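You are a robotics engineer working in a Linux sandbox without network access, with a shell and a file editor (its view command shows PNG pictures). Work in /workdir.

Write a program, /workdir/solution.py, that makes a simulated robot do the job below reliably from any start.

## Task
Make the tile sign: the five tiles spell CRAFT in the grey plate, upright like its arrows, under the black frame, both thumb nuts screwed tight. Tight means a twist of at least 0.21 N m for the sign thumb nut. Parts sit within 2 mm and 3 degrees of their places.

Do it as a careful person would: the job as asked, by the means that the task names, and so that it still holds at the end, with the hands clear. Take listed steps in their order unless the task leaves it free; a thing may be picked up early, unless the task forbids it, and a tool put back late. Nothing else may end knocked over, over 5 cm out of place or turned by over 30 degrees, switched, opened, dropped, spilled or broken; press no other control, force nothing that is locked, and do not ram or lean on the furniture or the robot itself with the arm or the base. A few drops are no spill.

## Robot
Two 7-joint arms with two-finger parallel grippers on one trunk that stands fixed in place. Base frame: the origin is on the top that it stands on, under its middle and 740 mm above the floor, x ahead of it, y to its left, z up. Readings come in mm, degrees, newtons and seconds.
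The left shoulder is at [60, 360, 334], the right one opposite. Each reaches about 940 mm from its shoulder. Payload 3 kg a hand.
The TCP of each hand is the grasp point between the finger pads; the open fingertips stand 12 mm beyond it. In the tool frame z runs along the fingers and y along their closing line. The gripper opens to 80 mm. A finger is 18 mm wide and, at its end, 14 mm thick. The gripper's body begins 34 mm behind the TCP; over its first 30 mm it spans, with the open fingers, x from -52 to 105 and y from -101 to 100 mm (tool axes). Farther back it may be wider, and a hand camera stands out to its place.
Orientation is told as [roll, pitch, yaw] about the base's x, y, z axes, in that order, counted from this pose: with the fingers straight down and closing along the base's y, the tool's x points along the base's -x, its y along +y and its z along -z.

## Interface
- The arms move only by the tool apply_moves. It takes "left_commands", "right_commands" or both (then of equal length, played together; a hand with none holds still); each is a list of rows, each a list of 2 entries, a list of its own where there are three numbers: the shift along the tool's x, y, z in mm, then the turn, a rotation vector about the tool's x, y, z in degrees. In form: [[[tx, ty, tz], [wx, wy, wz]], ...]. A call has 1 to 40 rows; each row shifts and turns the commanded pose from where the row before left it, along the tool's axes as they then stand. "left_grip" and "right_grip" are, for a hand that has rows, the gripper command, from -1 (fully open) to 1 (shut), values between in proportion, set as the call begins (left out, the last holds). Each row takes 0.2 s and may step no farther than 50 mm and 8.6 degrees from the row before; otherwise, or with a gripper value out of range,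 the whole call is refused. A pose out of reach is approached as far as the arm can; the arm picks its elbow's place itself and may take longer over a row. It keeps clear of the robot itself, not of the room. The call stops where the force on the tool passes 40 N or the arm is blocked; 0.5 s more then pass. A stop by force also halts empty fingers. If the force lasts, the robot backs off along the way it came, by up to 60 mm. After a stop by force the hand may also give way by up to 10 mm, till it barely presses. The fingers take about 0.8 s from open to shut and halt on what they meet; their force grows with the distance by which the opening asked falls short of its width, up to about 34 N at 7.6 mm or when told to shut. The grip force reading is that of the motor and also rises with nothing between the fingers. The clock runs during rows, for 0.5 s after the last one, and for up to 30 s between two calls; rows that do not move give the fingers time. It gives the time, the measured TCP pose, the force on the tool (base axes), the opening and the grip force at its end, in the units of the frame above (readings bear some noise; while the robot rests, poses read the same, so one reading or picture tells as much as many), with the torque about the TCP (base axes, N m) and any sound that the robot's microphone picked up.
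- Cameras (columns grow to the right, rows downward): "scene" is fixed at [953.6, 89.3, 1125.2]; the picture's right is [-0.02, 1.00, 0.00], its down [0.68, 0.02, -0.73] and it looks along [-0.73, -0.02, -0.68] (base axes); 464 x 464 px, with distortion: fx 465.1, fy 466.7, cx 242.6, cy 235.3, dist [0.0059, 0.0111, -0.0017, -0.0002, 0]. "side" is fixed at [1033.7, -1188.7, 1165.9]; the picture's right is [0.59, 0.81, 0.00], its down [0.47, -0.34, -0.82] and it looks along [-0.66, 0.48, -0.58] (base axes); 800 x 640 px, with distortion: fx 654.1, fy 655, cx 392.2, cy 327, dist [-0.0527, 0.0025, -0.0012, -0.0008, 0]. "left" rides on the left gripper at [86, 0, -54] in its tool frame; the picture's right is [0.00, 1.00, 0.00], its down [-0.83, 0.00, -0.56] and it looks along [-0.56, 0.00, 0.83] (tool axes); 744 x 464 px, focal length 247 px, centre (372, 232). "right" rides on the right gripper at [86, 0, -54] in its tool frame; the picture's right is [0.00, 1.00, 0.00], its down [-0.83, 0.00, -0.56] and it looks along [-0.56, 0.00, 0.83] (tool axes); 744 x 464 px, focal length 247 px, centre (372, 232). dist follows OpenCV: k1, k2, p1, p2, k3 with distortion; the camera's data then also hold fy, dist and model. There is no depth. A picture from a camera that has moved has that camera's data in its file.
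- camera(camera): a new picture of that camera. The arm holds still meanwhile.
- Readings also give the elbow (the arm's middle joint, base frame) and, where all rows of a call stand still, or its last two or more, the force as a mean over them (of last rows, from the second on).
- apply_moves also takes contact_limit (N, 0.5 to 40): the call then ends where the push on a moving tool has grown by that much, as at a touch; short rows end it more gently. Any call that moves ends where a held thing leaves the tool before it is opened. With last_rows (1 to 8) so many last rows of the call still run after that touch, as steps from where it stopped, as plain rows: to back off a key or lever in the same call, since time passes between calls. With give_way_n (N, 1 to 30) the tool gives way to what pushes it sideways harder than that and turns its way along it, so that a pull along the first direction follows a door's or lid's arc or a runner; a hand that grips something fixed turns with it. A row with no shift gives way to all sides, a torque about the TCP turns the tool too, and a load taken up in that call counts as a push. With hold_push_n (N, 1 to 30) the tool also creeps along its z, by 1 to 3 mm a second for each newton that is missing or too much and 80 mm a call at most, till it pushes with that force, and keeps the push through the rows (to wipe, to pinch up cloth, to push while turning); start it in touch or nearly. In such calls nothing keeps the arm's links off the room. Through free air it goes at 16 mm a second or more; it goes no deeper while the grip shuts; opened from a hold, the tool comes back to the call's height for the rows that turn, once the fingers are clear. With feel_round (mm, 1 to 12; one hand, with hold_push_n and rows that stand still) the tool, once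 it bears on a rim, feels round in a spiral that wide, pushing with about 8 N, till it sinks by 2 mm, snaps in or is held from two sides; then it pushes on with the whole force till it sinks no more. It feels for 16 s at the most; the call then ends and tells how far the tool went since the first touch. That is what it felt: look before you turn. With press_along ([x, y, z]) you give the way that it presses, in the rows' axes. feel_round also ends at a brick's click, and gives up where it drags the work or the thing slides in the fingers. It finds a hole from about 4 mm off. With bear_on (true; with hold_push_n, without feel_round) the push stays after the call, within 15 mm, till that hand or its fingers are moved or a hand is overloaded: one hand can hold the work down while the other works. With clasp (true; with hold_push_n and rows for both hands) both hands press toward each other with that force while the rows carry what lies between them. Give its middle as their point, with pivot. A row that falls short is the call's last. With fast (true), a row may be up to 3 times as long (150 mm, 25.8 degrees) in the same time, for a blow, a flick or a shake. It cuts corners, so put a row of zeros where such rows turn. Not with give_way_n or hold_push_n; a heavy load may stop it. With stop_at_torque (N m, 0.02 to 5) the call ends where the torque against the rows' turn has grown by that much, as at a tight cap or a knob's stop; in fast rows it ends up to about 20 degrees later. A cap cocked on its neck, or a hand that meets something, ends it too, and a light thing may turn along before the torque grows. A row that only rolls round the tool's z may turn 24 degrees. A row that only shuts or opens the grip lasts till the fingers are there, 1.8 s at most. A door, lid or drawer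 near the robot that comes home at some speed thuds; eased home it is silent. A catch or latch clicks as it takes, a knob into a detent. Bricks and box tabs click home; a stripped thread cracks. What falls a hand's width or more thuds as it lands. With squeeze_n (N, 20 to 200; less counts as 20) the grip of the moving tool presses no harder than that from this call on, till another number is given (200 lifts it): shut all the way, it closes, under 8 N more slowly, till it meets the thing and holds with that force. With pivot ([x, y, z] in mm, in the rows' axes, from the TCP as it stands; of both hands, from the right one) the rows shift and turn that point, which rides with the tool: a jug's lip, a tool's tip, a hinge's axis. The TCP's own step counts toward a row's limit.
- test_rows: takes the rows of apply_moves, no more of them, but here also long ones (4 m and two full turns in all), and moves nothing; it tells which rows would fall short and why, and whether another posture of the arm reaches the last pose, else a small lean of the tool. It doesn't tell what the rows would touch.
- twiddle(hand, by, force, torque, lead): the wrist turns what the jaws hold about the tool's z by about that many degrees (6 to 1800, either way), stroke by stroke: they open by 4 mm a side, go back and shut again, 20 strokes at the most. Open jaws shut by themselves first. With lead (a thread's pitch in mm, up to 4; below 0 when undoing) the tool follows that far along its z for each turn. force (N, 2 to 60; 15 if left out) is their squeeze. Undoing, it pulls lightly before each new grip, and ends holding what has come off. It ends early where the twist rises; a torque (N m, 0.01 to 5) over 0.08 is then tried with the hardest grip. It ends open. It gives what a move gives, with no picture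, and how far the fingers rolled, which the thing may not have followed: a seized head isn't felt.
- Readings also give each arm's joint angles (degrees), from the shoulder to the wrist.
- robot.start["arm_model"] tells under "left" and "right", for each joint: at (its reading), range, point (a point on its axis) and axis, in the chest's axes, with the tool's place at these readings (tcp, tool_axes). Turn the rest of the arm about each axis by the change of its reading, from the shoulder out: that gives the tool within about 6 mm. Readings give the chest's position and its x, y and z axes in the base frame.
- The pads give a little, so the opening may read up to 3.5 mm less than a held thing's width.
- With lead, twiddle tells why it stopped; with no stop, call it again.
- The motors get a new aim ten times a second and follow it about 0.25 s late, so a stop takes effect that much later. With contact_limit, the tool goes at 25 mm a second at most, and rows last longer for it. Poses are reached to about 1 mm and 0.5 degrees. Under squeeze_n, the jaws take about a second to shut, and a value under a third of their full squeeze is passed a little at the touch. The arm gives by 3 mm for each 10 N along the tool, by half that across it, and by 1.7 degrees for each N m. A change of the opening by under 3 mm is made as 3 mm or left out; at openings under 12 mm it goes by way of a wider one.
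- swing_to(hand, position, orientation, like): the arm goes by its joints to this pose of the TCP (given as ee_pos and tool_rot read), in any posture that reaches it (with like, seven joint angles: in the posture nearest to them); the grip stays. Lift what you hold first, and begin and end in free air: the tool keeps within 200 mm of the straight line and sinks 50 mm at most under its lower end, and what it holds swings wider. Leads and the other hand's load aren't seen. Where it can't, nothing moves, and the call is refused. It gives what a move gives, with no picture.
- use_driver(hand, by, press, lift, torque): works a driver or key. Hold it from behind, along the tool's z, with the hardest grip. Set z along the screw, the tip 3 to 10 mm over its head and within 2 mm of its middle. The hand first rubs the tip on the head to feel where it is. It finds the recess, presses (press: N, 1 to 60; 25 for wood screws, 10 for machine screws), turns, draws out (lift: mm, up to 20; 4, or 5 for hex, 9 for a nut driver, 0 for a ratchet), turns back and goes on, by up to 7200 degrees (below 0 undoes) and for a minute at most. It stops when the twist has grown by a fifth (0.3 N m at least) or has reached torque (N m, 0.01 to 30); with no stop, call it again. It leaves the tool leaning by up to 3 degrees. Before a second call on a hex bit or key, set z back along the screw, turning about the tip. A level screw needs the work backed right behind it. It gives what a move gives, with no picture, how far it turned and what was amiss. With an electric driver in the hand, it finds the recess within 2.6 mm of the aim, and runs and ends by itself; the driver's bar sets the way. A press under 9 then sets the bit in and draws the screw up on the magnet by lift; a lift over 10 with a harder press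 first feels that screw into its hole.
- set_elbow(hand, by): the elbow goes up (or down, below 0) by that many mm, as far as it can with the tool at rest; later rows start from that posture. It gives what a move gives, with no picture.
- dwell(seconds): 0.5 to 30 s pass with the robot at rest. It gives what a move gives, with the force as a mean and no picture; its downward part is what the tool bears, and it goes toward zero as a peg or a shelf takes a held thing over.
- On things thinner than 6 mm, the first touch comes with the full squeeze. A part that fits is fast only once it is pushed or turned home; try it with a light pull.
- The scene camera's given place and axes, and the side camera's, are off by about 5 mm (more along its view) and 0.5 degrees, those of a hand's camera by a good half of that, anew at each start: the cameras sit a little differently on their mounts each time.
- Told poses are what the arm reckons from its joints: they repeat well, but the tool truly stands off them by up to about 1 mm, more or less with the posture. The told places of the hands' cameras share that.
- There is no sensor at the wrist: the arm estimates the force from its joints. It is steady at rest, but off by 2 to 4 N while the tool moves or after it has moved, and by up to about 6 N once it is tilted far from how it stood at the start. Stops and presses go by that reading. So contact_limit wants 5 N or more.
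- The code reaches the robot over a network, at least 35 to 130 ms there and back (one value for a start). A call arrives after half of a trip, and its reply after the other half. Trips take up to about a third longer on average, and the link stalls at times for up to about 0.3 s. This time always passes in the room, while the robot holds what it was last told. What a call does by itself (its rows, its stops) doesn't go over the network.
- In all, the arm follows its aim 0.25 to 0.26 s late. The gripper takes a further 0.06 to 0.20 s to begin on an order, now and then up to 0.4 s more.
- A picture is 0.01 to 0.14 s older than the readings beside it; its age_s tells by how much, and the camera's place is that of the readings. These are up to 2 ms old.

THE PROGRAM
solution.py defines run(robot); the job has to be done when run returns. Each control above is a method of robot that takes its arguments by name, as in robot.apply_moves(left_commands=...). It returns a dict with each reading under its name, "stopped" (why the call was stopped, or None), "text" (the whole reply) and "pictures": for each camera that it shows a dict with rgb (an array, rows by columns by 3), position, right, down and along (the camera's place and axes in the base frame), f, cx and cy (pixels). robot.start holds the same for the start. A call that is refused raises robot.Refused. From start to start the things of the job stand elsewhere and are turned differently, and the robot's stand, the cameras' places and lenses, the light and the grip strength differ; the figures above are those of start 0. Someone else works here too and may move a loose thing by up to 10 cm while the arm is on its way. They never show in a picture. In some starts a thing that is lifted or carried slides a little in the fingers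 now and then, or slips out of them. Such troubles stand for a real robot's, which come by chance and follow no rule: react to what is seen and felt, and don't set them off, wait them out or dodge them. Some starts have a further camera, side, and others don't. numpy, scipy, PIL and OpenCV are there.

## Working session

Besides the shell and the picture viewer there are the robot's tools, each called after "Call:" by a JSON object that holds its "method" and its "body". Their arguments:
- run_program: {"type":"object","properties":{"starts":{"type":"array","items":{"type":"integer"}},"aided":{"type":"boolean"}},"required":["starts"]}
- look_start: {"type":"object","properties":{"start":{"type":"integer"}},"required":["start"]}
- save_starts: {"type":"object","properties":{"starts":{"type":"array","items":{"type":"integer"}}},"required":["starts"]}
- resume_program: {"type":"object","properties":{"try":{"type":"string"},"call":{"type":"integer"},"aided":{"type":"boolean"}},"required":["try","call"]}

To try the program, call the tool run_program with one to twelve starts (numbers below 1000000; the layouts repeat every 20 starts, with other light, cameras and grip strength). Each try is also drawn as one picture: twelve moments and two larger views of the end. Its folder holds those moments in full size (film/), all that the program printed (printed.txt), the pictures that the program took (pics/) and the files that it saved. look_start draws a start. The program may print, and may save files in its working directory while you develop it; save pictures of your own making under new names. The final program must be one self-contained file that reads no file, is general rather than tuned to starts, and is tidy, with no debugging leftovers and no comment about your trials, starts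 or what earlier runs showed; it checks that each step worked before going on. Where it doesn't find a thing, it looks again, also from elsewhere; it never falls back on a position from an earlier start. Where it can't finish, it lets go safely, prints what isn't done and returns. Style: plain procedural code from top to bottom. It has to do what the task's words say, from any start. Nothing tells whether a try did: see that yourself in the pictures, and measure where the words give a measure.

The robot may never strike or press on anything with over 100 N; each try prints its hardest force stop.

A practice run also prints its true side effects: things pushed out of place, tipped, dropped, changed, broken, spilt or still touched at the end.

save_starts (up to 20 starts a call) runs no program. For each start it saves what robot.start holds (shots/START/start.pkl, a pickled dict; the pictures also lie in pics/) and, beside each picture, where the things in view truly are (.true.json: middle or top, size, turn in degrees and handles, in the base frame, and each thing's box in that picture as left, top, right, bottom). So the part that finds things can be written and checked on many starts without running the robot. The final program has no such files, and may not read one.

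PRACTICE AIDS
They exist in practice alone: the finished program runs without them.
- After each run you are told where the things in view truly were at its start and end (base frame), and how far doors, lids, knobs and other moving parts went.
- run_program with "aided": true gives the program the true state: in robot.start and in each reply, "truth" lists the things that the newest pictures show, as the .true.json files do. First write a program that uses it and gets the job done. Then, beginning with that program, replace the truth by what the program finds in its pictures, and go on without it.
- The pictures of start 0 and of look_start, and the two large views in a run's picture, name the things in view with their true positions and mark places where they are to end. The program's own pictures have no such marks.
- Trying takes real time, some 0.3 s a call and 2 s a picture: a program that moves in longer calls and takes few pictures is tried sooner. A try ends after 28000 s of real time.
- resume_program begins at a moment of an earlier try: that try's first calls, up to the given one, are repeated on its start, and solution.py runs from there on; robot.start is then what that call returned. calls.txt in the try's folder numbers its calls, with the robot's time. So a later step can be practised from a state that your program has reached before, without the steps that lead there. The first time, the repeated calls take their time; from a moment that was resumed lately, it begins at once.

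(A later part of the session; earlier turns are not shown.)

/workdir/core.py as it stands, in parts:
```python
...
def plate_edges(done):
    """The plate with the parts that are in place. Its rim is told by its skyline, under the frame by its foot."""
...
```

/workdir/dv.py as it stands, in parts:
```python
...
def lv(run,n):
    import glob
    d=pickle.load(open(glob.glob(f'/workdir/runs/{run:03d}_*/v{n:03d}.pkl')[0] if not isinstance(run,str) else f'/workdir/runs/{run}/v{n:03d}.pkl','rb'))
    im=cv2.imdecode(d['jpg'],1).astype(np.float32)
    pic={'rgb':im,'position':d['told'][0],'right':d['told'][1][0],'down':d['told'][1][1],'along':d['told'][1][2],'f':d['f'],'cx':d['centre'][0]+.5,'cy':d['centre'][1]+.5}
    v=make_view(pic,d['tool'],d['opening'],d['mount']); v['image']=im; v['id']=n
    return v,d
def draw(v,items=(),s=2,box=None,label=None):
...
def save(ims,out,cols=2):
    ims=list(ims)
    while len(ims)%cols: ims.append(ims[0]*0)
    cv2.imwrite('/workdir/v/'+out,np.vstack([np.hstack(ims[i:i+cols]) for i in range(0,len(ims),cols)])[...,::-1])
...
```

```bash
cd /workdir && cat > t34.py <<'E'
from dv import *
ims=[]
for run,n in (('025_start0',271),('025_start1',200),('025_start1',185),('025_start0',311),('025_start0',98),('025_start0',268)):
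    v,d=lv(run,n); job=d['job']
    items=[(plate_edges(job['done']),job['where']['plate'])]
    ims.append(draw(v,items,1))
save(ims,'a.png',2)
E
python3 t34.py; ./lg 025_start1 185 | sed -n '/>bring  R/,/pick_up  = None/p'; ./lg 025_start1 185 | sed -n '/#94 /,/#105/p'
```

```text
>bring  R  
 >pick_up  R
  choose_grasp  R = (right T[0.0 0.0 5.0|-0.0 t0.0] True) 
  #45 82s r apply T[390.7 -181.3 65.8|91.7 t0.2] w65.3 q [ 10  10  15 159 -12  12 -55] F [0.1, -0.2, -0.3] M0.12 G0  
  #46 84s r apply T[390.2 -181.4 135.5|91.7 t0.2] w65.3 q [  8  -6  22 161   5  25 -67] F [-1.0, 1.8, -0.9] M0.00 G0  
  #47 REFUSED swing_to it found no way there; nothing moved
  #48 86s r swing T[403.3 -331.7 232.2|87.3 t10.0] w65.3 q [ 33 -34 -30 165 -35  44 -54] F [0.2, 2.5, 0.3] M0.09 G0  
  #49 REFUSED swing_to it found no way there; nothing moved
  #50 87s r swing T[381.3 -373.7 207.9|85.9 t6.8] w65.3 q [ 44 -46 -54 167 -54  52 -49] F [0.4, 0.8, 1.6] M0.06 G0  
  #51 REFUSED swing_to it found no way there; nothing moved
  #52 88s r swing T[367.0 -376.7 176.3|86.2 t4.0] w65.3 q [ 54 -57 -70 168 -68  61 -43] F [0.4, -0.2, 2.4] M0.08 G0  
  #53 REFUSED swing_to it found no way there; nothing moved
 pick_up  = None 
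  #94 134s r apply T[258.5 -451.8 31.9|178.8 t0.3] w52.8 q [ 156  -16 -163  162  127   -5   46] F [0.2, 0.8, 1.7] M0.16 G38 [] 
 pick_up  = (right True) 
 >lay_tile  right
   #95 136s r apply T[258.8 -452.2 137.3|178.8 t0.3] w52.8 q [ 49 -10 -67 158 160 -27   1] F [-0.5, 1.2, -0.7] M0.16 G37  
   #96 REFUSED swing_to it found no way there; nothing moved
   #97 REFUSED swing_to it found no way there; nothing moved
   #98 138s r swing T[396.0 -478.4 155.8|-115.5 t22.3] w52.8 q [ 45  -6 -48 155 122 -13 -14] F [-0.1, 0.1, 0.2] M-0.02 G38  
   #99 REFUSED swing_to it found no way there; nothing moved
   #100 139s r swing T[464.8 -430.1 171.7|-78.3 t27.9] w52.8 q [ 50  -5 -46 154 101  -7 -20] F [-1.5, 1.1, -1.1] M0.17 G38  
   #101 140s r swing T[508.3 -348.7 182.4|-41.0 t29.2] w52.8 q [ 43  -3 -31 153  80   0 -24] F [0.1, -1.0, -1.2] M0.11 G37  
   #102 143s r swing T[388.5 -65.4 135.2|91.6 t0.2] w52.8 q [ 43   4  -1 149   0  28 -50] F [1.1, -0.5, 0.4] M-0.07 G37  
   #104 144s r apply T[387.8 -65.8 66.3|91.5 t0.0] w52.8 q [ 39  15   2 148  -2  17 -48] F [-0.9, -0.1, 0.3] M0.18 G37  
    fit fitted (v105) P[388.4 -64.0 59.1|91.5 t0.4] 0.97 28
   see_in_hand  right v105 = True T[-1.7 0.7 7.2|0.0 t0.4]
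   see_plate  v105 = True P[388.3 -65.2 11.0|91.5 t0.0]
  sight_load  right T[388.2 -65.8 66.0|91.6 t0.0] = True 
   #106 145s r apply T[387.3 -67.6 43.8|93.0 t0.5] w52.8 q [ 40  19   1 147  -4  14 -48] F [-1.2, 1.7, 1.4] M0.13 G37  
   #107 146s r apply T[387.4 -67.7 40.3|91.7 t0.5] w52.8 q [ 40  20   1 147  -4  13 -47] F [-1.3, 1.2, 1.2] M0.11 G37  
   #108 147s r apply T[387.9 -66.9 44.1|92.7 t0.4] w52.8 q [ 40  19   2 147  -4  14 -48] F [-1.6, -0.4, -0.3] M0.18 G37  
   #109 148s r apply T[388.0 -67.1 40.0|91.4 t0.5] w52.8 q [ 40  20   1 147  -4  13 -46] F [-0.8, 0.3, 1.8] M0.15 G37  
  line_up  right T[387.7 -67.0 40.2|91.5 t0.4] = None 
   #110 150s r apply T[388.1 -66.8 28.5|91.4 t0.4] w52.8 q [ 40  22   1 146  -4  12 -46] F [-0.4, 1.5, 2.5] M0.20 G37  
  sink  right 27.67 7 = 0.83 
  #111 151s r apply T[388.2 -66.7 27.3|91.4 t0.4] w64.8 q [ 40  22   1 146  -4  12 -46] F [-1.2, 0.6, 2.5] M0.11 G0  
  #112 152s r apply T[387.8 -67.3 66.1|91.4 t0.4] w64.8 q [ 39  15   2 148  -3  17 -47] F [-0.4, 0.1, -1.4] M-0.04 G0  
 lay_tile  = True 
  spot  A v113 [388.74 -65.05  21.33] 20 = P[388.4 -65.5 21.3|91.4 t0.0] 
  see_plate  v113 = True P[388.0 -65.6 10.9|91.5 t0.0]
 check_tile  right A = True 
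bring  = True 
>bring  F  
 >pick_up  F
  choose_grasp  F = (right T[0.0 0.0 5.0|-0.0 t0.0] True) 
  #115 153s r apply T[387.8 -67.0 65.8|91.4 t0.4] w64.8 q [ 39  15   2 148  -3  17 -47] F [-0.4, 0.2, -1.4] M-0.03 G0  
  #116 154s r apply T[387.3 -66.5 135.2|91.4 t0.4] w64.8 q [ 38   3   4 149  -1  28 -48] F [-1.3, 1.1, 0.6] M0.02 G0  
  #117 156s r swing T[323.9 254.5 135.0|103.4 t0.3] w64.8 q [ 64  35   3  99  -3  47 -35] F [-0.6, -1.1, 0.7] M0.20 G0  
  #119 157s r apply T[301.6 277.9 65.5|103.3 t0.1] w64.8 q [ 66  44   4  95  -4  42 -32] F [-0.1, -0.5, 1.3] M0.16 G0  
  spot  F v120 [301.38 277.85  22.92] 25 = P[298.8 273.2 25.3|103.8 t0.0] 
  #122 159s r apply T[299.1 273.6 65.8|103.8 t0.1] w64.8 q [ 66  43   4  96  -4  41 -32] F [-0.8, 1.7, 0.8] M0.13 G0  
  #124 160s r apply T[298.7 273.4 44.5|103.8 t0.1] w64.8 q [ 66  45   4  96  -4  39 -32] F [-0.4, -0.3, 2.4] M0.17 G0  
  #125 161s r apply T[299.0 272.9 30.6|103.8 t0.1] w64.8 q [ 66  47   4  95  -4  38 -32] F [-1.0, -0.7, 3.0] M0.01 G0  
  #126 163s r apply T[299.0 272.9 30.6|103.8 t0.0] w53.3 q [ 66  47   4  95  -4  38 -32] F [-0.9, -0.4, 2.9] M0.00 G37 [] 
 pick_up  = (right True) 
 >lay_tile  right
   #128 166s r apply T[386.6 -8.4 65.7|91.4 t0.2] w53.3 q [ 47  19   0 140   0  20 -44] F [-0.8, 0.8, -0.3] M0.24 G37  
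    fit fitted (v129) P[386.9 -8.0 60.6|91.3 t0.2] 1.00 44
   see_in_hand  right v129 = True T[-0.4 0.4 5.1|0.1 t0.1]
   see_plate  v129 = True P[388.3 -65.0 11.0|91.5 t0.0]
  sight_load  right T[386.5 -8.0 66.0|91.5 t0.0] = True 
   #130 167s r apply T[386.1 -7.2 41.6|93.0 t0.2] w53.3 q [ 48  23  -1 140   1  17 -46] F [0.0, 0.6, 2.1] M0.13 G37  
   #131 168s r apply T[386.3 -7.0 38.0|91.6 t0.2] w53.3 q [ 48  24  -1 140   1  16 -45] F [-0.5, 0.9, 0.7] M0.18 G37  
  line_up  right T[386.4 -7.4 38.1|91.6 t0.1] = None 
   #132 170s r apply T[386.6 -7.3 29.2|91.6 t0.2] w53.3 q [ 48  25  -1 139   1  15 -45] F [-0.1, -0.5, -0.2] M0.08 G37  STOP row 5 (right hand): touch was asked; the commanded pose now 
  sink  right 25.56 7 = 3.64 
  #133 171s r apply T[386.6 -7.3 29.2|91.6 t0.2] w65.3 q [ 48  25  -1 139   1  15 -45] F [-0.1, -0.3, 0.5] M0.08 G0  
  #134 172s r apply T[386.1 -7.8 65.9|91.6 t0.2] w65.3 q [ 48  19  -1 141   1  20 -45] F [-0.5, 0.5, -0.5] M-0.05 G0  
 lay_tile  = True 
  spot  F v135 [386.97  -6.86  24.09] 20 = P[386.2 -7.7 21.4|91.3 t0.0] 
  see_plate  v135 = True P[388.1 -65.0 10.8|91.5 t0.0]
 check_tile  right F = True 
bring  = True 
>bring  T  
 >pick_up  T
   #136 174s r apply T[386.0 -7.4 135.2|91.6 t0.2] w65.3 q [ 48   9   0 142   0  30 -44] F [-0.7, -0.4, 0.1] M0.01 G0  
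   #137 176s r swing T[429.8 -390.8 540.1|0.1 t0.1] w65.3 q [ -4 -32  -1 119   0  93  -4] F [0.4, 1.2, 0.5] M-0.01 G0  
  choose_grasp  T = (left T[0.0 0.0 5.0|90.0 t0.0] False) 
  #139 177s l apply T[430.1 389.9 539.8|-0.0 t0.3] w65.3 q [ -4 -32  -1 119   0  92  -4] F [-0.1, -0.8, 0.1] M0.22 G0  
  #140 180s l swing T[341.5 -315.7 135.2|179.2 t0.2] w65.3 q [  66   46    2   80   -2   55 -112] F [0.7, 0.4, 0.1] M0.17 G0  
  #142 182s l apply T[255.4 -362.3 65.9|178.9 t0.2] w65.3 q [ 65  57  15  72 -15  53 -99] F [-0.3, -0.6, -0.9] M0.18 G0  
  spot  T v143 [ 255.61 -362.49   23.6 ] 25 = P[259.6 -362.3 25.1|88.6 t0.0] 
  #145 184s l apply T[259.5 -362.3 65.8|178.4 t0.1] w65.3 q [  64   57   15   72  -15   53 -100] F [-0.4, -0.2, 0.0] M0.15 G0  
  #147 185s l apply T[259.5 -362.3 44.4|178.4 t0.1] w65.3 q [  65   59   14   71  -16   52 -100] F [0.4, -0.7, 0.6] M0.30 G0  
  #148 186s l apply T[259.3 -361.9 29.4|178.4 t0.1] w65.3 q [  65   61   14   70  -16   51 -100] F [1.3, -0.4, 0.7] M0.25 G0  
  #149 188s l apply T[259.8 -362.5 30.6|178.4 t0.2] w53.0 q [ 65  61  14  70 -16  51 -99] F [0.8, 1.8, 3.8] M0.19 G36 [] 
 pick_up  = (left False) 
 >set_down  left
  #151 191s l apply T[505.9 -179.7 66.3|178.4 t0.1] w53.0 q [  39   48   14   89  -15   45 -123] F [0.0, -0.7, -1.5] M0.26 G36  
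  #152 192s l apply T[505.3 -179.6 31.3|178.4 t0.1] w53.0 q [  40   51   12   88  -14   42 -123] F [0.3, -0.6, -1.4] M0.13 G37  
   #153 195s l apply T[506.4 -180.4 15.8|178.4 t0.1] w53.0 q [  40   53   12   87  -14   41 -123] F [1.0, -0.5, -0.4] M0.17 G37  STOP row 7 (left hand): touch was asked; the commanded p
  sink  left 12.53 = 3.27 
  #154 196s l apply T[505.5 -179.6 15.8|178.4 t0.1] w65.0 q [  40   53   12   87  -14   41 -123] F [1.5, -0.4, -0.5] M0.09 G0  
  #155 197s l apply T[504.9 -179.5 65.3|178.4 t0.1] w65.0 q [  39   47   13   89  -14   45 -123] F [0.2, -0.6, -0.2] M0.15 G0  
 set_down  = None 
 >pick_up  T
   #156 198s l apply T[505.5 -179.6 134.7|178.4 t0.1] w65.0 q [  38   41   15   90  -13   51 -124] F [0.5, -0.9, -0.9] M0.04 G0  
   #157 202s l swing T[430.0 390.0 539.8|0.1 t0.4] w65.0 q [ -3 -32  -1 119   0  93  -4] F [0.8, -0.6, -0.2] M0.19 G0  
  choose_grasp  T = (right T[0.0 0.0 5.0|-0.0 t0.0] True) 
  #159 203s r apply T[430.3 -390.3 540.0|0.1 t0.1] w65.3 q [ -4 -32  -1 119   0  93  -4] F [-0.5, 0.5, 1.2] M0.08 G0  
  #160 205s r swing T[506.3 -180.8 134.9|88.4 t0.2] w65.3 q [ 20   9   2 141   0  30 -66] F [-0.2, -0.5, 0.7] M0.02 G0  
  #162 206s r apply T[506.3 -180.7 65.7|88.5 t0.1] w65.3 q [ 20  19   2 140  -2  20 -66] F [-1.3, 0.8, 1.6] M-0.06 G0  
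  spot  T v163 [ 506.23 -180.39   10.27] 25 = P[506.0 -180.2 10.6|88.4 t0.0] 
  #165 208s r apply T[506.2 -180.8 65.8|88.5 t0.1] w65.3 q [ 20  19   2 140  -2  20 -66] F [-1.3, 0.8, 1.6] M-0.06 G0  
  #167 209s r apply T[505.9 -180.5 29.3|88.4 t0.1] w65.3 q [ 20  25   2 139  -2  16 -65] F [-1.2, -0.3, 2.1] M0.18 G0  
  #168 210s r apply T[506.0 -180.6 15.5|88.5 t0.1] w65.3 q [ 20  28   2 138  -3  14 -65] F [0.0, 1.5, 2.3] M0.02 G0  
  #169 212s r apply T[506.1 -180.6 15.5|88.5 t0.1] w53.3 q [ 20  28   2 138  -3  14 -65] F [-0.3, 1.3, 2.9] M0.04 G37 [] 
 pick_up  = (right True) 
 >lay_tile  right
   #171 215s r apply T[385.0 50.5 66.6|91.4 t0.1] w53.3 q [ 43  24   8 132  -8  24 -34] F [-0.5, -0.8, 0.4] M0.06 G38  
    fit fitted (v172) P[385.5 51.5 60.6|91.4 t0.3] 1.00 38
   see_in_hand  right v172 = True T[-1.0 0.5 6.0|0.0 t0.2]
   see_plate  v172 = True P[388.1 -65.1 10.6|91.5 t0.0]
  sight_load  right T[385.0 50.6 66.0|91.5 t0.0] = True 
   #173 216s r apply T[384.9 49.8 42.6|92.9 t0.1] w53.3 q [ 46  27   5 131  -7  21 -36] F [-0.5, 1.0, 1.2] M0.13 G36  
   #174 217s r apply T[384.7 49.4 38.4|91.9 t0.1] w53.3 q [ 46  28   5 131  -7  21 -36] F [-1.1, 1.5, 1.4] M0.00 G37  
  line_up  right T[384.6 49.9 38.6|91.5 t0.2] = None 
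   #175 218s r apply T[385.1 49.9 26.6|91.4 t0.1] w53.3 q [ 46  30   5 131  -7  20 -35] F [-0.2, 1.5, 3.0] M0.16 G37  
  sink  right 26.06 7 = 0.54 
  #176 220s r apply T[385.1 49.9 26.6|91.4 t0.1] w65.3 q [ 46  30   5 131  -7  20 -35] F [-0.4, 1.1, 2.7] M0.18 G0  
  #177 220s r apply T[384.5 49.5 66.1|91.3 t0.1] w65.3 q [ 45  24   6 132  -6  24 -36] F [-0.5, 1.2, 0.5] M0.14 G0  
 lay_tile  = True 
  spot  T v178 [385.58  50.93  20.64] 20 = P[385.4 50.3 21.3|91.0 t0.0] 
  see_plate  v178 = True P[388.3 -65.4 10.9|91.5 t0.0]
 check_tile  right T = True 
bring  = True 
>bring  frame  
 >pick_up  frame
  choose_grasp  frame = (right T[0.0 -33.2 7.2|-0.0 t0.0] True) 
  #180 222s r apply T[384.6 49.7 66.1|91.3 t0.1] w31.2 q [ 45  24   6 132  -6  24 -36] F [-0.7, 1.1, 0.7] M0.15 G0  
  #181 223s r apply T[384.3 49.6 135.5|91.4 t0.4] w31.2 q [ 44  14   8 133  -4  33 -37] F [-0.6, 1.1, 1.1] M0.31 G0  
  #182 226s r swing T[242.1 -78.2 135.8|3.1 t0.2] w31.2 q [ 53 -12   5 168   2  24  52] F [1.7, 1.7, -0.7] M0.14 G0  
  #184 227s r apply T[236.6 -86.7 134.9|3.2 t0.1] w31.2 q [ 56 -13   2 170   1  24  53] F [0.2, 1.4, 1.1] M0.23 G0  
  spot  frame v185 [236.5  -86.68  30.84] 25 = None 
  spot  frame v185 [236.5  -86.68  30.84] 140 = None 
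  #187 231s r apply T[236.5 -86.5 134.7|53.1 t0.2] w31.2 q [ 62 -13  -6 170  -3  24   6] F [0.4, 0.9, 0.2] M0.07 G0  
  spot  frame v188 [236.5  -86.68  30.84] 25 = P[234.2 -88.6 25.8|93.0 t0.0] 
  #190 234s r apply T[267.7 -86.7 65.6|93.2 t0.3] w31.2 q [ 64   6 -10 165   5   9 -44] F [-1.0, 1.2, 1.8] M-0.04 G0  
  #192 235s r apply T[267.2 -87.0 47.0|93.1 t0.2] w31.2 q [ 61  11  -6 164   9   5 -47] F [-0.1, -1.2, 1.2] M0.34 G0  
  #193 236s r apply T[267.4 -86.7 32.7|93.1 t0.3] w31.2 q [ 59  14  -3 163  11   3 -48] F [-0.9, -0.7, 2.9] M0.19 G0  
  #194 237s r apply T[267.5 -86.7 33.0|93.1 t0.2] w17.8 q [ 59  14  -3 163  11   3 -48] F [-0.5, -0.1, 1.8] M0.15 G37 [] 
 pick_up  = (right True) 
 >lay_frame  right
  #196 239s r apply T[266.9 -86.9 65.8|93.1 t0.3] w17.8 q [ 64   6 -10 165   5   9 -44] F [-0.5, 0.8, -1.3] M0.03 G38  
  #197 241s l swing T[382.4 149.4 135.3|-88.8 t0.2] w65.0 q [ 29  -4   4 159   0  25 -56] F [1.0, -0.3, 0.8] M0.41 G0  
  #199 242s l apply T[382.5 149.5 100.7|-88.6 t0.2] w65.0 q [ 29   3   4 159  -1  19 -55] F [-0.1, -0.8, 0.6] M0.10 G0  
   spot  plate v200 [388.3  -65.35  10.91] 130 = None 
  see_plate  v200 = False P[388.3 -65.4 10.9|91.5 t0.0]
  #202 245s r apply T[267.0 -86.9 65.8|93.1 t0.3] w17.8 q [ 64   6 -10 165   5   9 -44] F [-0.4, 0.2, -0.4] M0.04 G37  
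  #204 246s l apply T[382.5 149.6 100.8|-88.6 t0.1] w65.0 q [ 29   3   4 159  -1  19 -55] F [-0.1, -0.8, 0.5] M0.10 G0  
   spot  plate v205 [388.3  -65.35  10.91] 130 = None 
  see_plate  v205 = False P[388.3 -65.4 10.9|91.5 t0.0]
  #207 249s r apply T[267.0 -86.9 65.8|93.1 t0.3] w17.8 q [ 64   6 -10 165   5   9 -44] F [-0.4, 0.1, -0.4] M0.04 G37  
  #209 250s l apply T[382.5 149.6 100.8|-88.6 t0.1] w65.0 q [ 29   3   4 159  -1  19 -55] F [0.0, -0.7, 0.6] M0.09 G0  
   spot  plate v210 [388.3  -65.35  10.91] 130 = None 
  see_plate  v210 = False P[388.3 -65.4 10.9|91.5 t0.0]
  #212 253s r apply T[267.0 -86.9 65.8|93.1 t0.3] w17.8 q [ 64   6 -10 165   5   9 -44] F [-0.4, 0.2, -0.4] M0.05 G37  
  #214 254s l apply T[382.5 149.6 100.8|-88.6 t0.2] w65.0 q [ 29   3   4 159  -1  19 -55] F [0.0, -0.8, 0.7] M0.09 G0  
   spot  plate v215 [388.3  -65.35  10.91] 130 = None 
  see_plate  v215 = False P[388.3 -65.4 10.9|91.5 t0.0]
  #217 257s r apply T[267.0 -86.9 65.8|93.1 t0.3] w17.8 q [ 64   6 -10 165   5   9 -44] F [-0.4, 0.2, -0.4] M0.05 G37  
  #219 258s l apply T[382.5 149.6 100.8|-88.6 t0.1] w65.0 q [ 29   3   4 159  -1  19 -55] F [0.0, -0.7, 0.6] M0.09 G0  
   spot  plate v220 [388.3  -65.35  10.91] 130 = None 
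  see_plate  v220 = False P[388.3 -65.4 10.9|91.5 t0.0]
  #222 261s r apply T[266.9 -86.9 65.8|93.1 t0.3] w17.8 q [ 64   6 -10 165   5   9 -44] F [-0.4, 0.1, -0.4] M0.05 G37  
  #224 262s l apply T[382.5 149.6 100.8|-88.6 t0.1] w65.0 q [ 29   3   4 159  -1  19 -55] F [0.0, -0.8, 0.6] M0.09 G0  
   spot  plate v225 [388.3  -65.35  10.91] 130 = None 
  see_plate  v225 = False P[388.3 -65.4 10.9|91.5 t0.0]
  #227 265s r apply T[267.0 -86.9 65.8|93.1 t0.3] w17.8 q [ 64   6 -10 165   5   9 -44] F [-0.4, 0.1, -0.5] M0.06 G37  
  #229 266s l apply T[382.5 149.6 100.8|-88.6 t0.1] w65.0 q [ 29   3   4 159  -1  19 -55] F [-0.1, -0.7, 0.7] M0.09 G0  
   spot  plate v230 [388.3  -65.35  10.91] 130 = None 
  see_plate  v230 = False P[388.3 -65.4 10.9|91.5 t0.0]
 lay_frame  = False 
 >set_down  right
  #232 269s r apply T[267.0 -86.9 65.8|93.1 t0.3] w17.8 q [ 64   6 -10 165   5   9 -44] F [-0.3, 0.2, -0.5] M0.07 G37  
  #233 270s r apply T[267.0 -87.0 49.3|93.1 t0.3] w17.8 q [ 65  10  -8 164  12   6 -49] F [-1.4, 0.3, -0.3] M0.26 G37  
   #234 272s r apply T[267.1 -87.0 32.4|93.1 t0.3] w17.8 q [ 60  14  -4 163  15   3 -51] F [-0.8, -0.1, 2.8] M0.25 G37  STOP row 7 (right hand): touch was asked; the commanded pose now 
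  sink  right 29.94 = 2.46 
  #235 273s r apply T[267.0 -87.0 32.4|93.1 t0.3] w29.8 q [ 60  14  -4 163  15   3 -51] F [0.0, -0.3, 0.3] M0.19 G0  
  #236 274s r apply T[266.8 -87.1 65.7|93.1 t0.2] w29.8 q [ 68   6 -13 165   7   9 -45] F [-0.1, -0.2, -1.6] M-0.01 G0  
< truncated lines 182-722 >
...1] w65.0 q [ 29  -4   4 159   0  25 -56] F [-0.1, 0.2, 0.2] M0.05 G0  
   #806 814s l swing T[429.5 389.8 539.9|-0.1 t0.2] w65.0 q [ -3 -32  -1 119   0  92  -4] F [-0.2, 0.1, -1.0] M0.21 G0  
  choose_grasp  frame = (right T[0.0 -33.2 7.2|-0.0 t0.0] True) 
  #808 814s r apply T[264.0 -86.5 66.1|92.4 t0.1] w29.8 q [  2   9  42 164 -33  11 -16] F [-0.2, -0.1, -0.2] M0.06 G0  
  #809 816s r apply T[263.6 -86.8 134.8|92.5 t0.2] w29.8 q [  2 -18  59 165  34  28 -62] F [0.0, 1.2, -0.3] M-0.01 G0  
  #810 819s r swing T[230.7 -88.1 134.7|2.4 t0.1] w29.8 q [  7 -24  63 168  44  32  26] F [1.2, 1.5, -1.1] M0.09 G0  
  spot  frame v811 [230.71 -87.8   25.65] 25 = P[230.2 -87.0 25.6|92.4 t0.0] 
  #812 822s r swing T[263.4 -85.4 135.0|92.7 t0.2] w29.8 q [ 52 -11   2 167   1  24 -40] F [-1.9, 0.4, 0.9] M0.06 G0  
  #814 823s r apply T[263.3 -85.8 66.0|92.5 t0.2] w29.8 q [ 51   6   2 166   0   8 -39] F [-1.5, -0.8, 1.6] M0.19 G0  
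  #816 824s r apply T[263.0 -86.0 46.8|92.5 t0.2] w29.8 q [ 52  11   1 165  -1   5 -38] F [-1.1, 1.1, 1.8] M-0.02 G0  
  #817 825s r apply T[263.6 -85.3 33.2|92.5 t0.2] w29.8 q [ 52  14   1 164  -2   2 -38] F [0.6, 0.5, 1.8] M0.05 G0  
  #818 826s r apply T[263.5 -85.4 32.9|92.5 t0.2] w17.8 q [ 52  14   1 164  -2   2 -38] F [0.7, 0.4, 1.9] M0.10 G38 [] 
 pick_up  = (right True) 
 >lay_frame  right
  #820 828s r apply T[263.2 -86.0 65.6|92.5 t0.2] w17.8 q [ 51   6   2 166  -1   8 -38] F [-0.2, 1.6, -2.3] M0.18 G36  
  #821 830s l swing T[382.8 149.8 135.0|-88.6 t0.1] w65.0 q [ 31  -4   3 159   0  25 -55] F [0.7, 0.2, 1.1] M0.24 G0  
  #823 832s l apply T[382.2 149.4 100.8|-88.6 t0.1] w65.0 q [ 30   3   3 159  -1  18 -55] F [-0.6, 1.5, 0.1] M0.24 G0  
   spot  plate v824 [388.3  -65.35  10.91] 130 = None 
  see_plate  v824 = False P[388.3 -65.4 10.9|91.5 t0.0]
  #826 834s r apply T[263.4 -86.1 66.4|92.5 t0.2] w17.8 q [ 50   6   3 166  -1   8 -39] F [-0.2, 1.3, -3.2] M0.16 G37  
  #828 836s l apply T[382.2 149.5 100.9|-88.6 t0.1] w65.0 q [ 30   3   3 159  -1  18 -55] F [-0.5, 1.5, 0.3] M0.25 G0  
   spot  plate v829 [388.3  -65.35  10.91] 130 = None 
  see_plate  v829 = False P[388.3 -65.4 10.9|91.5 t0.0]
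  #831 838s r apply T[263.4 -86.1 66.4|92.5 t0.2] w17.8 q [ 50   6   3 166  -1   8 -39] F [-0.3, 1.3, -3.2] M0.15 G37  
  #833 840s l apply T[382.2 149.5 100.9|-88.6 t0.1] w65.0 q [ 30   3   3 159  -1  18 -55] F [-0.7, 1.5, 0.2] M0.25 G0  
   spot  plate v834 [388.3  -65.35  10.91] 130 = None 
  see_plate  v834 = False P[388.3 -65.4 10.9|91.5 t0.0]
  #836 842s r apply T[263.4 -86.0 66.4|92.5 t0.2] w17.8 q [ 50   6   3 166  -1   8 -39] F [-0.2, 1.4, -3.3] M0.15 G37  
  #838 844s l apply T[382.2 149.5 100.9|-88.6 t0.1] w65.0 q [ 30   3   3 159  -1  18 -55] F [-0.5, 1.5, 0.1] M0.25 G0  
   spot  plate v839 [388.3  -65.35  10.91] 130 = None 
  see_plate  v839 = False P[388.3 -65.4 10.9|91.5 t0.0]
  #841 846s r apply T[263.4 -86.0 66.4|92.5 t0.2] w17.8 q [ 50   6   3 166  -1   8 -39] F [-0.3, 1.3, -3.3] M0.16 G37  
  #843 848s l apply T[382.2 149.5 100.9|-88.6 t0.1] w65.0 q [ 30   3   3 159  -1  18 -55] F [-0.5, 1.6, 0.2] M0.25 G0  
   spot  plate v844 [388.3  -65.35  10.91] 130 = None 
  see_plate  v844 = False P[388.3 -65.4 10.9|91.5 t0.0]
  #846 850s r apply T[263.4 -86.1 66.4|92.5 t0.2] w17.8 q [ 50   6   3 166  -1   8 -39] F [-0.3, 1.4, -3.3] M0.15 G37  
  #848 852s l apply T[382.2 149.5 100.9|-88.6 t0.1] w65.0 q [ 30   3   3 159  -1  18 -55] F [-0.7, 1.6, 0.2] M0.25 G0  
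   spot  plate v849 [388.3  -65.35  10.91] 130 = None 
  see_plate  v849 = False P[388.3 -65.4 10.9|91.5 t0.0]
  #851 854s r apply T[263.4 -86.1 66.4|92.5 t0.2] w17.8 q [ 50   6   3 166  -1   8 -39] F [-0.3, 1.3, -3.3] M0.17 G37  
  #853 856s l apply T[382.2 149.5 100.9|-88.6 t0.1] w65.0 q [ 30   3   3 159  -1  18 -55] F [-0.7, 1.6, 0.3] M0.25 G0  
   spot  plate v854 [388.3  -65.35  10.91] 130 = None 
  see_plate  v854 = False P[388.3 -65.4 10.9|91.5 t0.0]
 lay_frame  = False 
 >set_down  right
  #856 858s r apply T[263.4 -86.1 66.4|92.5 t0.2] w17.8 q [ 50   6   3 166  -1   8 -39] F [-0.3, 1.4, -3.3] M0.16 G37  
  #857 859s r apply T[262.8 -85.2 49.4|92.5 t0.2] w17.8 q [ 51  10   2 165  -2   5 -38] F [-0.1, 1.6, 0.7] M0.15 G37  
   #858 861s r apply T[263.8 -85.3 32.5|92.5 t0.2] w17.8 q [ 52  14   1 164  -2   2 -37] F [-1.8, -1.3, 3.6] M0.09 G37  STOP row 7 (right hand): touch was asked; the commanded pose now 
  sink  right 29.90 = 2.60 
  #859 862s r apply T[263.8 -85.2 32.5|92.5 t0.2] w29.8 q [ 52  14   1 164  -2   2 -37] F [-0.7, -0.3, 1.1] M0.19 G0  
  #860 864s r apply T[263.0 -85.8 66.2|92.5 t0.3] w29.8 q [ 50   6   3 166  -1   8 -38] F [-0.4, 0.3, 0.5] M0.25 G0  
 set_down  = None 
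 >pick_up  frame
   #861 864s l apply T[381.7 149.5 135.0|-88.6 t0.1] w65.0 q [ 30  -4   3 159   0  25 -56] F [0.2, 0.7, -0.5] M0.11 G0  
   #862 867s l swing T[429.7 390.2 540.4|0.1 t0.2] w65.0 q [ -3 -32  -1 119   0  93  -4] F [0.6, 0.1, -0.6] M0.05 G0  
  choose_grasp  frame = (right T[0.0 -33.2 7.2|-0.0 t0.0] True) 
  #864 868s r apply T[263.3 -85.3 66.1|92.5 t0.2] w29.8 q [ 50   6   3 166  -1   8 -38] F [-0.3, 1.2, 1.1] M0.20 G0  
  #865 869s r apply T[262.9 -85.6 134.8|92.5 t0.3] w29.8 q [ 49 -11   5 167   3  24 -41] F [0.1, 0.9, -1.3] M0.23 G0  
  #866 872s r swing T[230.6 -86.3 135.1|2.4 t0.1] w29.8 q [  7 -24  63 168  43  31  26] F [-0.4, 1.0, 1.2] M0.19 G0  
  spot  frame v867 [230.64 -86.92  25.21] 25 = None 
  spot  frame v867 [230.64 -86.92  25.21] 140 = None 
  #869 875s r apply T[230.1 -87.4 135.1|52.7 t0.1] w29.8 q [ 16 -19  51 169  34  28 -18] F [-0.1, 1.5, 0.9] M0.05 G0  
  spot  frame v870 [230.64 -86.92  25.21] 25 = P[230.4 -87.9 25.7|92.4 t0.0] 
  #872 878s r apply T[263.7 -86.3 65.5|92.5 t0.2] w29.8 q [  4   9  40 164 -32  11 -16] F [-2.1, 0.5, 1.5] M0.19 G0  
  #874 879s r apply T[263.6 -86.6 47.2|92.5 t0.2] w29.8 q [ 13  14  29 162 -45   9  -6] F [-1.2, 0.1, 1.7] M0.01 G0  
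  #875 880s r apply T[263.7 -86.7 32.9|92.5 t0.2] w29.8 q [ 19  17  22 160 -53   8   0] F [-1.4, 1.0, 1.9] M0.13 G0  
  #876 881s r apply T[263.3 -86.4 32.6|92.5 t0.2] w17.8 q [ 19  17  22 160 -54   8   1] F [-1.2, 1.3, 1.4] M0.16 G36 [] 
 pick_up  = (right True) 
 >lay_frame  right
  #878 883s r apply T[263.7 -86.0 66.4|92.5 t0.2] w17.8 q [  4   8  41 164 -31  11 -17] F [-1.1, 0.9, -2.5] M0.16 G37  
  #879 886s l swing T[382.2 149.4 135.1|-88.6 t0.1] w65.0 q [ 30  -4   4 159   1  25 -56] F [0.6, -0.1, 1.3] M0.17 G0  
  #881 887s l apply T[382.2 149.6 100.9|-88.5 t0.1] w65.0 q [ 29   3   4 159   0  18 -55] F [-0.2, 0.8, 0.6] M0.08 G0  
   spot  plate v882 [388.3  -65.35  10.91] 130 = None 
  see_plate  v882 = False P[388.3 -65.4 10.9|91.5 t0.0]
  #884 889s r apply T[263.8 -86.2 66.3|92.5 t0.2] w17.8 q [  4   9  41 164 -31  11 -17] F [-1.2, 0.2, -1.5] M0.13 G37  
  #886 891s l apply T[382.1 149.7 100.9|-88.5 t0.1] w65.0 q [ 29   3   4 159   0  18 -55] F [0.0, 0.7, 0.5] M0.08 G0  
   spot  plate v887 [388.3  -65.35  10.91] 130 = None 
  see_plate  v887 = False P[388.3 -65.4 10.9|91.5 t0.0]
  #889 893s r apply T[263.8 -86.2 66.3|92.5 t0.2] w17.8 q [  4   9  41 164 -31  11 -17] F [-1.3, 0.2, -1.5] M0.14 G38  
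  #891 895s l apply T[382.1 149.7 100.9|-88.5 t0.1] w65.0 q [ 29   3   4 159   0  18 -55] F [-0.1, 0.7, 0.7] M0.08 G0  
   spot  plate v892 [388.3  -65.35  10.91] 130 = None 
  see_plate  v892 = False P[388.3 -65.4 10.9|91.5 t0.0]
  #894 897s r apply T[263.8 -86.2 66.3|92.5 t0.2] w17.8 q [  4   9  41 164 -31  11 -17] F [-1.3, 0.2, -1.5] M0.13 G37  
  #896 899s l apply T[382.1 149.7 100.9|-88.5 t0.1] w65.0 q [ 29   3   4 159   0  18 -55] F [-0.1, 0.7, 0.7] M0.08 G0  
   spot  plate v897 [388.3  -65.35  10.91] 130 = None 
  see_plate  v897 = False P[388.3 -65.4 10.9|91.5 t0.0]
  #899 901s r apply T[263.8 -86.2 66.3|92.5 t0.2] w17.8 q [  4   9  41 164 -31  11 -17] F [-1.3, 0.1, -1.4] M0.13 G37  
  #901 903s l apply T[382.1 149.7 100.9|-88.5 t0.1] w65.0 q [ 29   3   4 159   0  18 -55] F [0.0, 0.8, 0.7] M0.07 G0  
   spot  plate v902 [388.3  -65.35  10.91] 130 = None 
  see_plate  v902 = False P[388.3 -65.4 10.9|91.5 t0.0]
  #904 905s r apply T[263.8 -86.2 66.3|92.5 t0.2] w17.8 q [  4   9  41 164 -31  11 -17] F [-1.3, 0.2, -1.4] M0.13 G37  
  #906 907s l apply T[382.1 149.7 100.9|-88.5 t0.1] w65.0 q [ 29   3   4 159   0  18 -55] F [-0.1, 0.7, 0.8] M0.07 G0  
   spot  plate v907 [388.3  -65.35  10.91] 130 = None 
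  see_plate  v907 = False P[388.3 -65.4 10.9|91.5 t0.0]
  #909 909s r apply T[263.8 -86.2 66.3|92.5 t0.2] w17.8 q [  4   9  41 164 -31  11 -17] F [-1.3, 0.2, -1.4] M0.13 G37  
  #911 911s l apply T[382.1 149.7 100.9|-88.5 t0.1] w65.0 q [ 29   3   4 159   0  18 -55] F [-0.1, 0.8, 0.7] M0.10 G0  
   spot  plate v912 [388.3  -65.35  10.91] 130 = None 
  see_plate  v912 = False P[388.3 -65.4 10.9|91.5 t0.0]
 lay_frame  = False 
 >set_down  right
  #914 913s r apply T[263.8 -86.2 66.3|92.5 t0.2] w17.8 q [  4   9  41 164 -31  11 -17] F [-1.3, 0.2, -1.4] M0.13 G37  
  #915 914s r apply T[263.8 -86.4 49.2|92.5 t0.2] w17.8 q [ 12  13  30 162 -44   9  -8] F [-0.2, 0.5, 0.8] M0.14 G37  
   #916 916s r apply T[263.6 -86.6 32.7|92.5 t0.1] w17.8 q [ 17  17  23 159 -55   8   1] F [-1.2, 0.4, 2.4] M-0.04 G37  STOP row 7 (right hand): touch was asked; the commanded pose now 
  sink  right 29.54 = 3.16 
  #917 918s r apply T[263.6 -86.6 32.6|92.5 t0.1] w29.8 q [ 17  17  23 159 -55   8   1] F [-0.6, 0.7, 1.3] M0.02 G0  
  #918 919s r apply T[263.0 -86.5 65.8|92.5 t0.2] w29.8 q [  2   9  42 164 -33  11 -16] F [-1.1, 1.2, -0.5] M0.11 G0  
 set_down  = None 
 >pick_up  frame
   #919 920s l apply T[381.9 149.6 134.9|-88.5 t0.1] w65.0 q [ 29  -4   4 159   1  25 -56] F [1.4, -0.5, 0.2] M0.15 G0  
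   #920 922s l swing T[430.3 390.2 540.3|0.3 t0.3] w65.0 q [ -3 -32  -1 119  -1  92  -4] F [0.2, 0.3, -1.1] M0.11 G0  
  choose_grasp  frame = (right T[0.0 -33.2 7.2|-0.0 t0.0] True) 
  #922 923s r apply T[263.8 -86.5 65.8|92.5 t0.1] w29.8 q [  2   9  42 164 -33  11 -16] F [-0.6, 1.2, 0.6] M0.08 G0  
  #923 924s r apply T[263.8 -87.0 134.1|92.5 t0.1] w29.8 q [  3 -17  58 165  33  28 -62] F [0.5, 0.3, -0.3] M0.13 G0  
  #924 927s r swing T[230.4 -87.7 134.6|2.4 t0.2] w29.8 q [ 10 -22  59 168  41  30  28] F [0.8, 0.5, 0.8] M-0.07 G0  
  spot  frame v925 [230.42 -88.04  25.87] 25 = None 
  spot  frame v925 [230.42 -88.04  25.87] 140 = None 
  #927 931s r apply T[230.6 -87.8 135.0|52.7 t0.0] w29.8 q [ 18 -19  48 169  31  27 -16] F [-0.9, -0.9, 0.2] M0.15 G0  
  spot  frame v928 [230.42 -88.04  25.87] 25 = P[230.0 -87.7 25.7|92.4 t0.0] 
  #930 934s r apply T[263.3 -86.6 66.4|92.6 t0.1] w29.8 q [  7   8  39 164 -28  10 -19] F [-1.1, 0.7, 0.6] M0.17 G0  
  #932 934s r apply T[262.9 -85.5 47.3|92.6 t0.1] w29.8 q [ 16  13  26 162 -42   8  -9] F [-0.5, 0.2, 1.7] M0.14 G0  
  #933 936s r apply T[263.3 -86.2 33.0|92.5 t0.1] w29.8 q [ 21  17  20 160 -51   7  -1] F [-0.7, 0.1, 1.8] M-0.04 G0  
  #934 937s r apply T[263.3 -86.2 33.0|92.5 t0.1] w17.8 q [ 21  17  20 160 -51   7  -1] F [-0.8, 0.4, 1.8] M-0.01 G37 [] 
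 pick_up  = (right True) 
 >lay_frame  right
  #936 939s r apply T[263.0 -86.0 66.0|92.5 t0.1] w17.8 q [  6   8  40 164 -30  11 -18] F [-1.6, 0.4, -2.1] M0.02 G37  
  #937 941s l swing T[382.6 149.3 135.0|-88.3 t0.3] w65.0 q [ 30  -4   3 159   0  25 -55] F [0.3, -1.0, 0.7] M0.26 G0  
  #939 942s l apply T[382.5 150.0 100.7|-88.2 t0.2] w65.0 q [ 30   3   3 159  -1  18 -54] F [-1.0, -1.6, 0.0] M0.24 G0  
   spot  plate v940 [388.3  -65.35  10.91] 130 = None 
  see_plate  v940 = False P[388.3 -65.4 10.9|91.5 t0.0]
  #942 945s r apply T[263.0 -85.9 66.0|92.5 t0.1] w17.8 q [  6   8  40 164 -30  11 -18] F [-1.1, 0.4, -2.2] M0.00 G37  
  #944 946s l apply T[382.4 150.0 100.7|-88.2 t0.2] w65.0 q [ 30   3   3 159  -1  18 -54] F [-1.1, -1.5, -0.1] M0.24 G0  
   spot  plate v945 [388.3  -65.35  10.91] 130 = None 
  see_plate  v945 = False P[388.3 -65.4 10.9|91.5 t0.0]
  #947 949s r apply T[263.0 -85.9 66.0|92.6 t0.1] w17.8 q [  6   8  40 164 -30  11 -18] F [-1.1, 0.4, -2.1] M0.00 G37  
  #949 950s l apply T[382.4 150.0 100.8|-88.2 t0.2] w65.0 q [ 30   3   3 159  -1  18 -54] F [-1.0, -1.6, -0.2] M0.25 G0  
   spot  plate v950 [388.3  -65.35  10.91] 130 = None 
  see_plate  v950 = False P[388.3 -65.4 10.9|91.5 t0.0]
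  #952 953s r apply T[262.9 -85.9 66.0|92.5 t0.1] w17.8 q [  6   8  40 164 -30  11 -18] F [-0.9, 0.5, -2.2] M0.00 G37  
  #954 954s l apply T[382.4 150.0 100.8|-88.2 t0.2] w65.0 q [ 30   3   3 159  -1  18 -54] F [-1.0, -1.6, -0.1] M0.25 G0  
   spot  plate v955 [388.3  -65.35  10.91] 130 = None 
  see_plate  v955 = False P[388.3 -65.4 10.9|91.5 t0.0]
  #957 957s r apply T[263.0 -85.9 66.0|92.6 t0.1] w17.8 q [  6   8  40 164 -30  11 -18] F [-0.9, 0.4, -2.2] M0.00 G37  
  #959 958s l apply T[382.4 150.0 100.7|-88.2 t0.2] w65.0 q [ 30   3   3 159  -1  18 -54] F [-1.1, -1.7, 0.1] M0.25 G0  
   spot  plate v960 [388.3  -65.35  10.91] 130 = None 
  see_plate  v960 = False P[388.3 -65.4 10.9|91.5 t0.0]
  #962 961s r apply T[263.0 -85.9 66.0|92.6 t0.1] w17.8 q [  6   8  40 164 -30  11 -18] F [-1.0, 0.5, -2.1] M0.00 G37  
  #964 962s l apply T[382.4 150.0 100.8|-88.2 t0.2] w65.0 q [ 30   3   3 159  -1  18 -54] F [-1.1, -1.5, -0.1] M0.25 G0  
   spot  plate v965 [388.3  -65.35  10.91] 130 = None 
  see_plate  v965 = False P[388.3 -65.4 10.9|91.5 t0.0]
  #967 965s r apply T[263.0 -85.9 66.0|92.6 t0.1] w17.8 q [  6   8  40 164 -30  11 -18] F [-1.0, 0.5, -2.2] M0.01 G38  
  #969 966s l apply T[382.4 150.0 100.8|-88.2 t0.2] w65.0 q [ 30   3   3 159  -1  18 -54] F [-1.1, -1.6, 0.0] M0.25 G0  
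   spot  plate v970 [388.3  -65.35  10.91] 130 = None 
  see_plate  v970 = False P[388.3 -65.4 10.9|91.5 t0.0]
 lay_frame  = False 
 >set_down  right
  #972 969s r apply T[262.9 -85.9 66.0|92.6 t0.1] w17.8 q [  6   8  40 164 -30  11 -18] F [-1.0, 0.4, -2.2] M0.00 G36  
  #973 970s r apply T[263.3 -86.1 49.5|92.5 t0.1] w17.8 q [ 14  13  29 162 -42   9  -9] F [0.1, 0.5, -0.2] M-0.10 G37  
   #974 972s r apply T[263.7 -86.3 33.0|92.5 t0.1] w17.8 q [ 21  17  20 160 -51   7  -1] F [-1.2, 0.0, 1.2] M0.13 G37  STOP row 7 (right hand): touch was asked; the commanded pose now l
  sink  right 30.06 = 2.94 
  #975 973s r apply T[263.8 -86.3 32.9|92.5 t0.1] w29.8 q [ 21  17  20 160 -51   7  -1] F [-1.1, 0.0, 2.3] M0.13 G0  
  #976 974s r apply T[263.3 -86.3 66.1|92.5 t0.1] w29.8 q [  6   8  40 164 -30  10 -18] F [-1.1, 0.6, -0.7] M0.09 G0  
 set_down  = None 
bring  = False 
#977 975s l apply T[382.1 149.6 135.5|-88.2 t0.3] w65.0 q [ 30  -4   3 159   0  25 -55] F [-0.1, -0.1, -1.3] M-0.01 G0  
#978 977s l swing T[430.1 390.7 540.3|0.1 t0.2] w65.0 q [ -4 -32  -1 119   0  93  -4] F [0.3, -0.7, 0.5] M0.10 G0  
#979 979s r apply T[262.7 -86.6 134.4|92.6 t0.1] w29.8 q [  6 -16  54 166  30  27 -60] F [-0.3, 0.1, -1.1] M0.05 G0  
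#980 981s r swing T[430.4 -390.5 540.3|-0.0 t0.2] w29.8 q [ -4 -32   0 119   0  93  -5] F [-1.3, 0.8, -0.1] M0.05 G0  
Not done: frame, first nut, second nut
END ['C', 'R', 'A', 'F', 'T'] {} 980 calls 945 s
```

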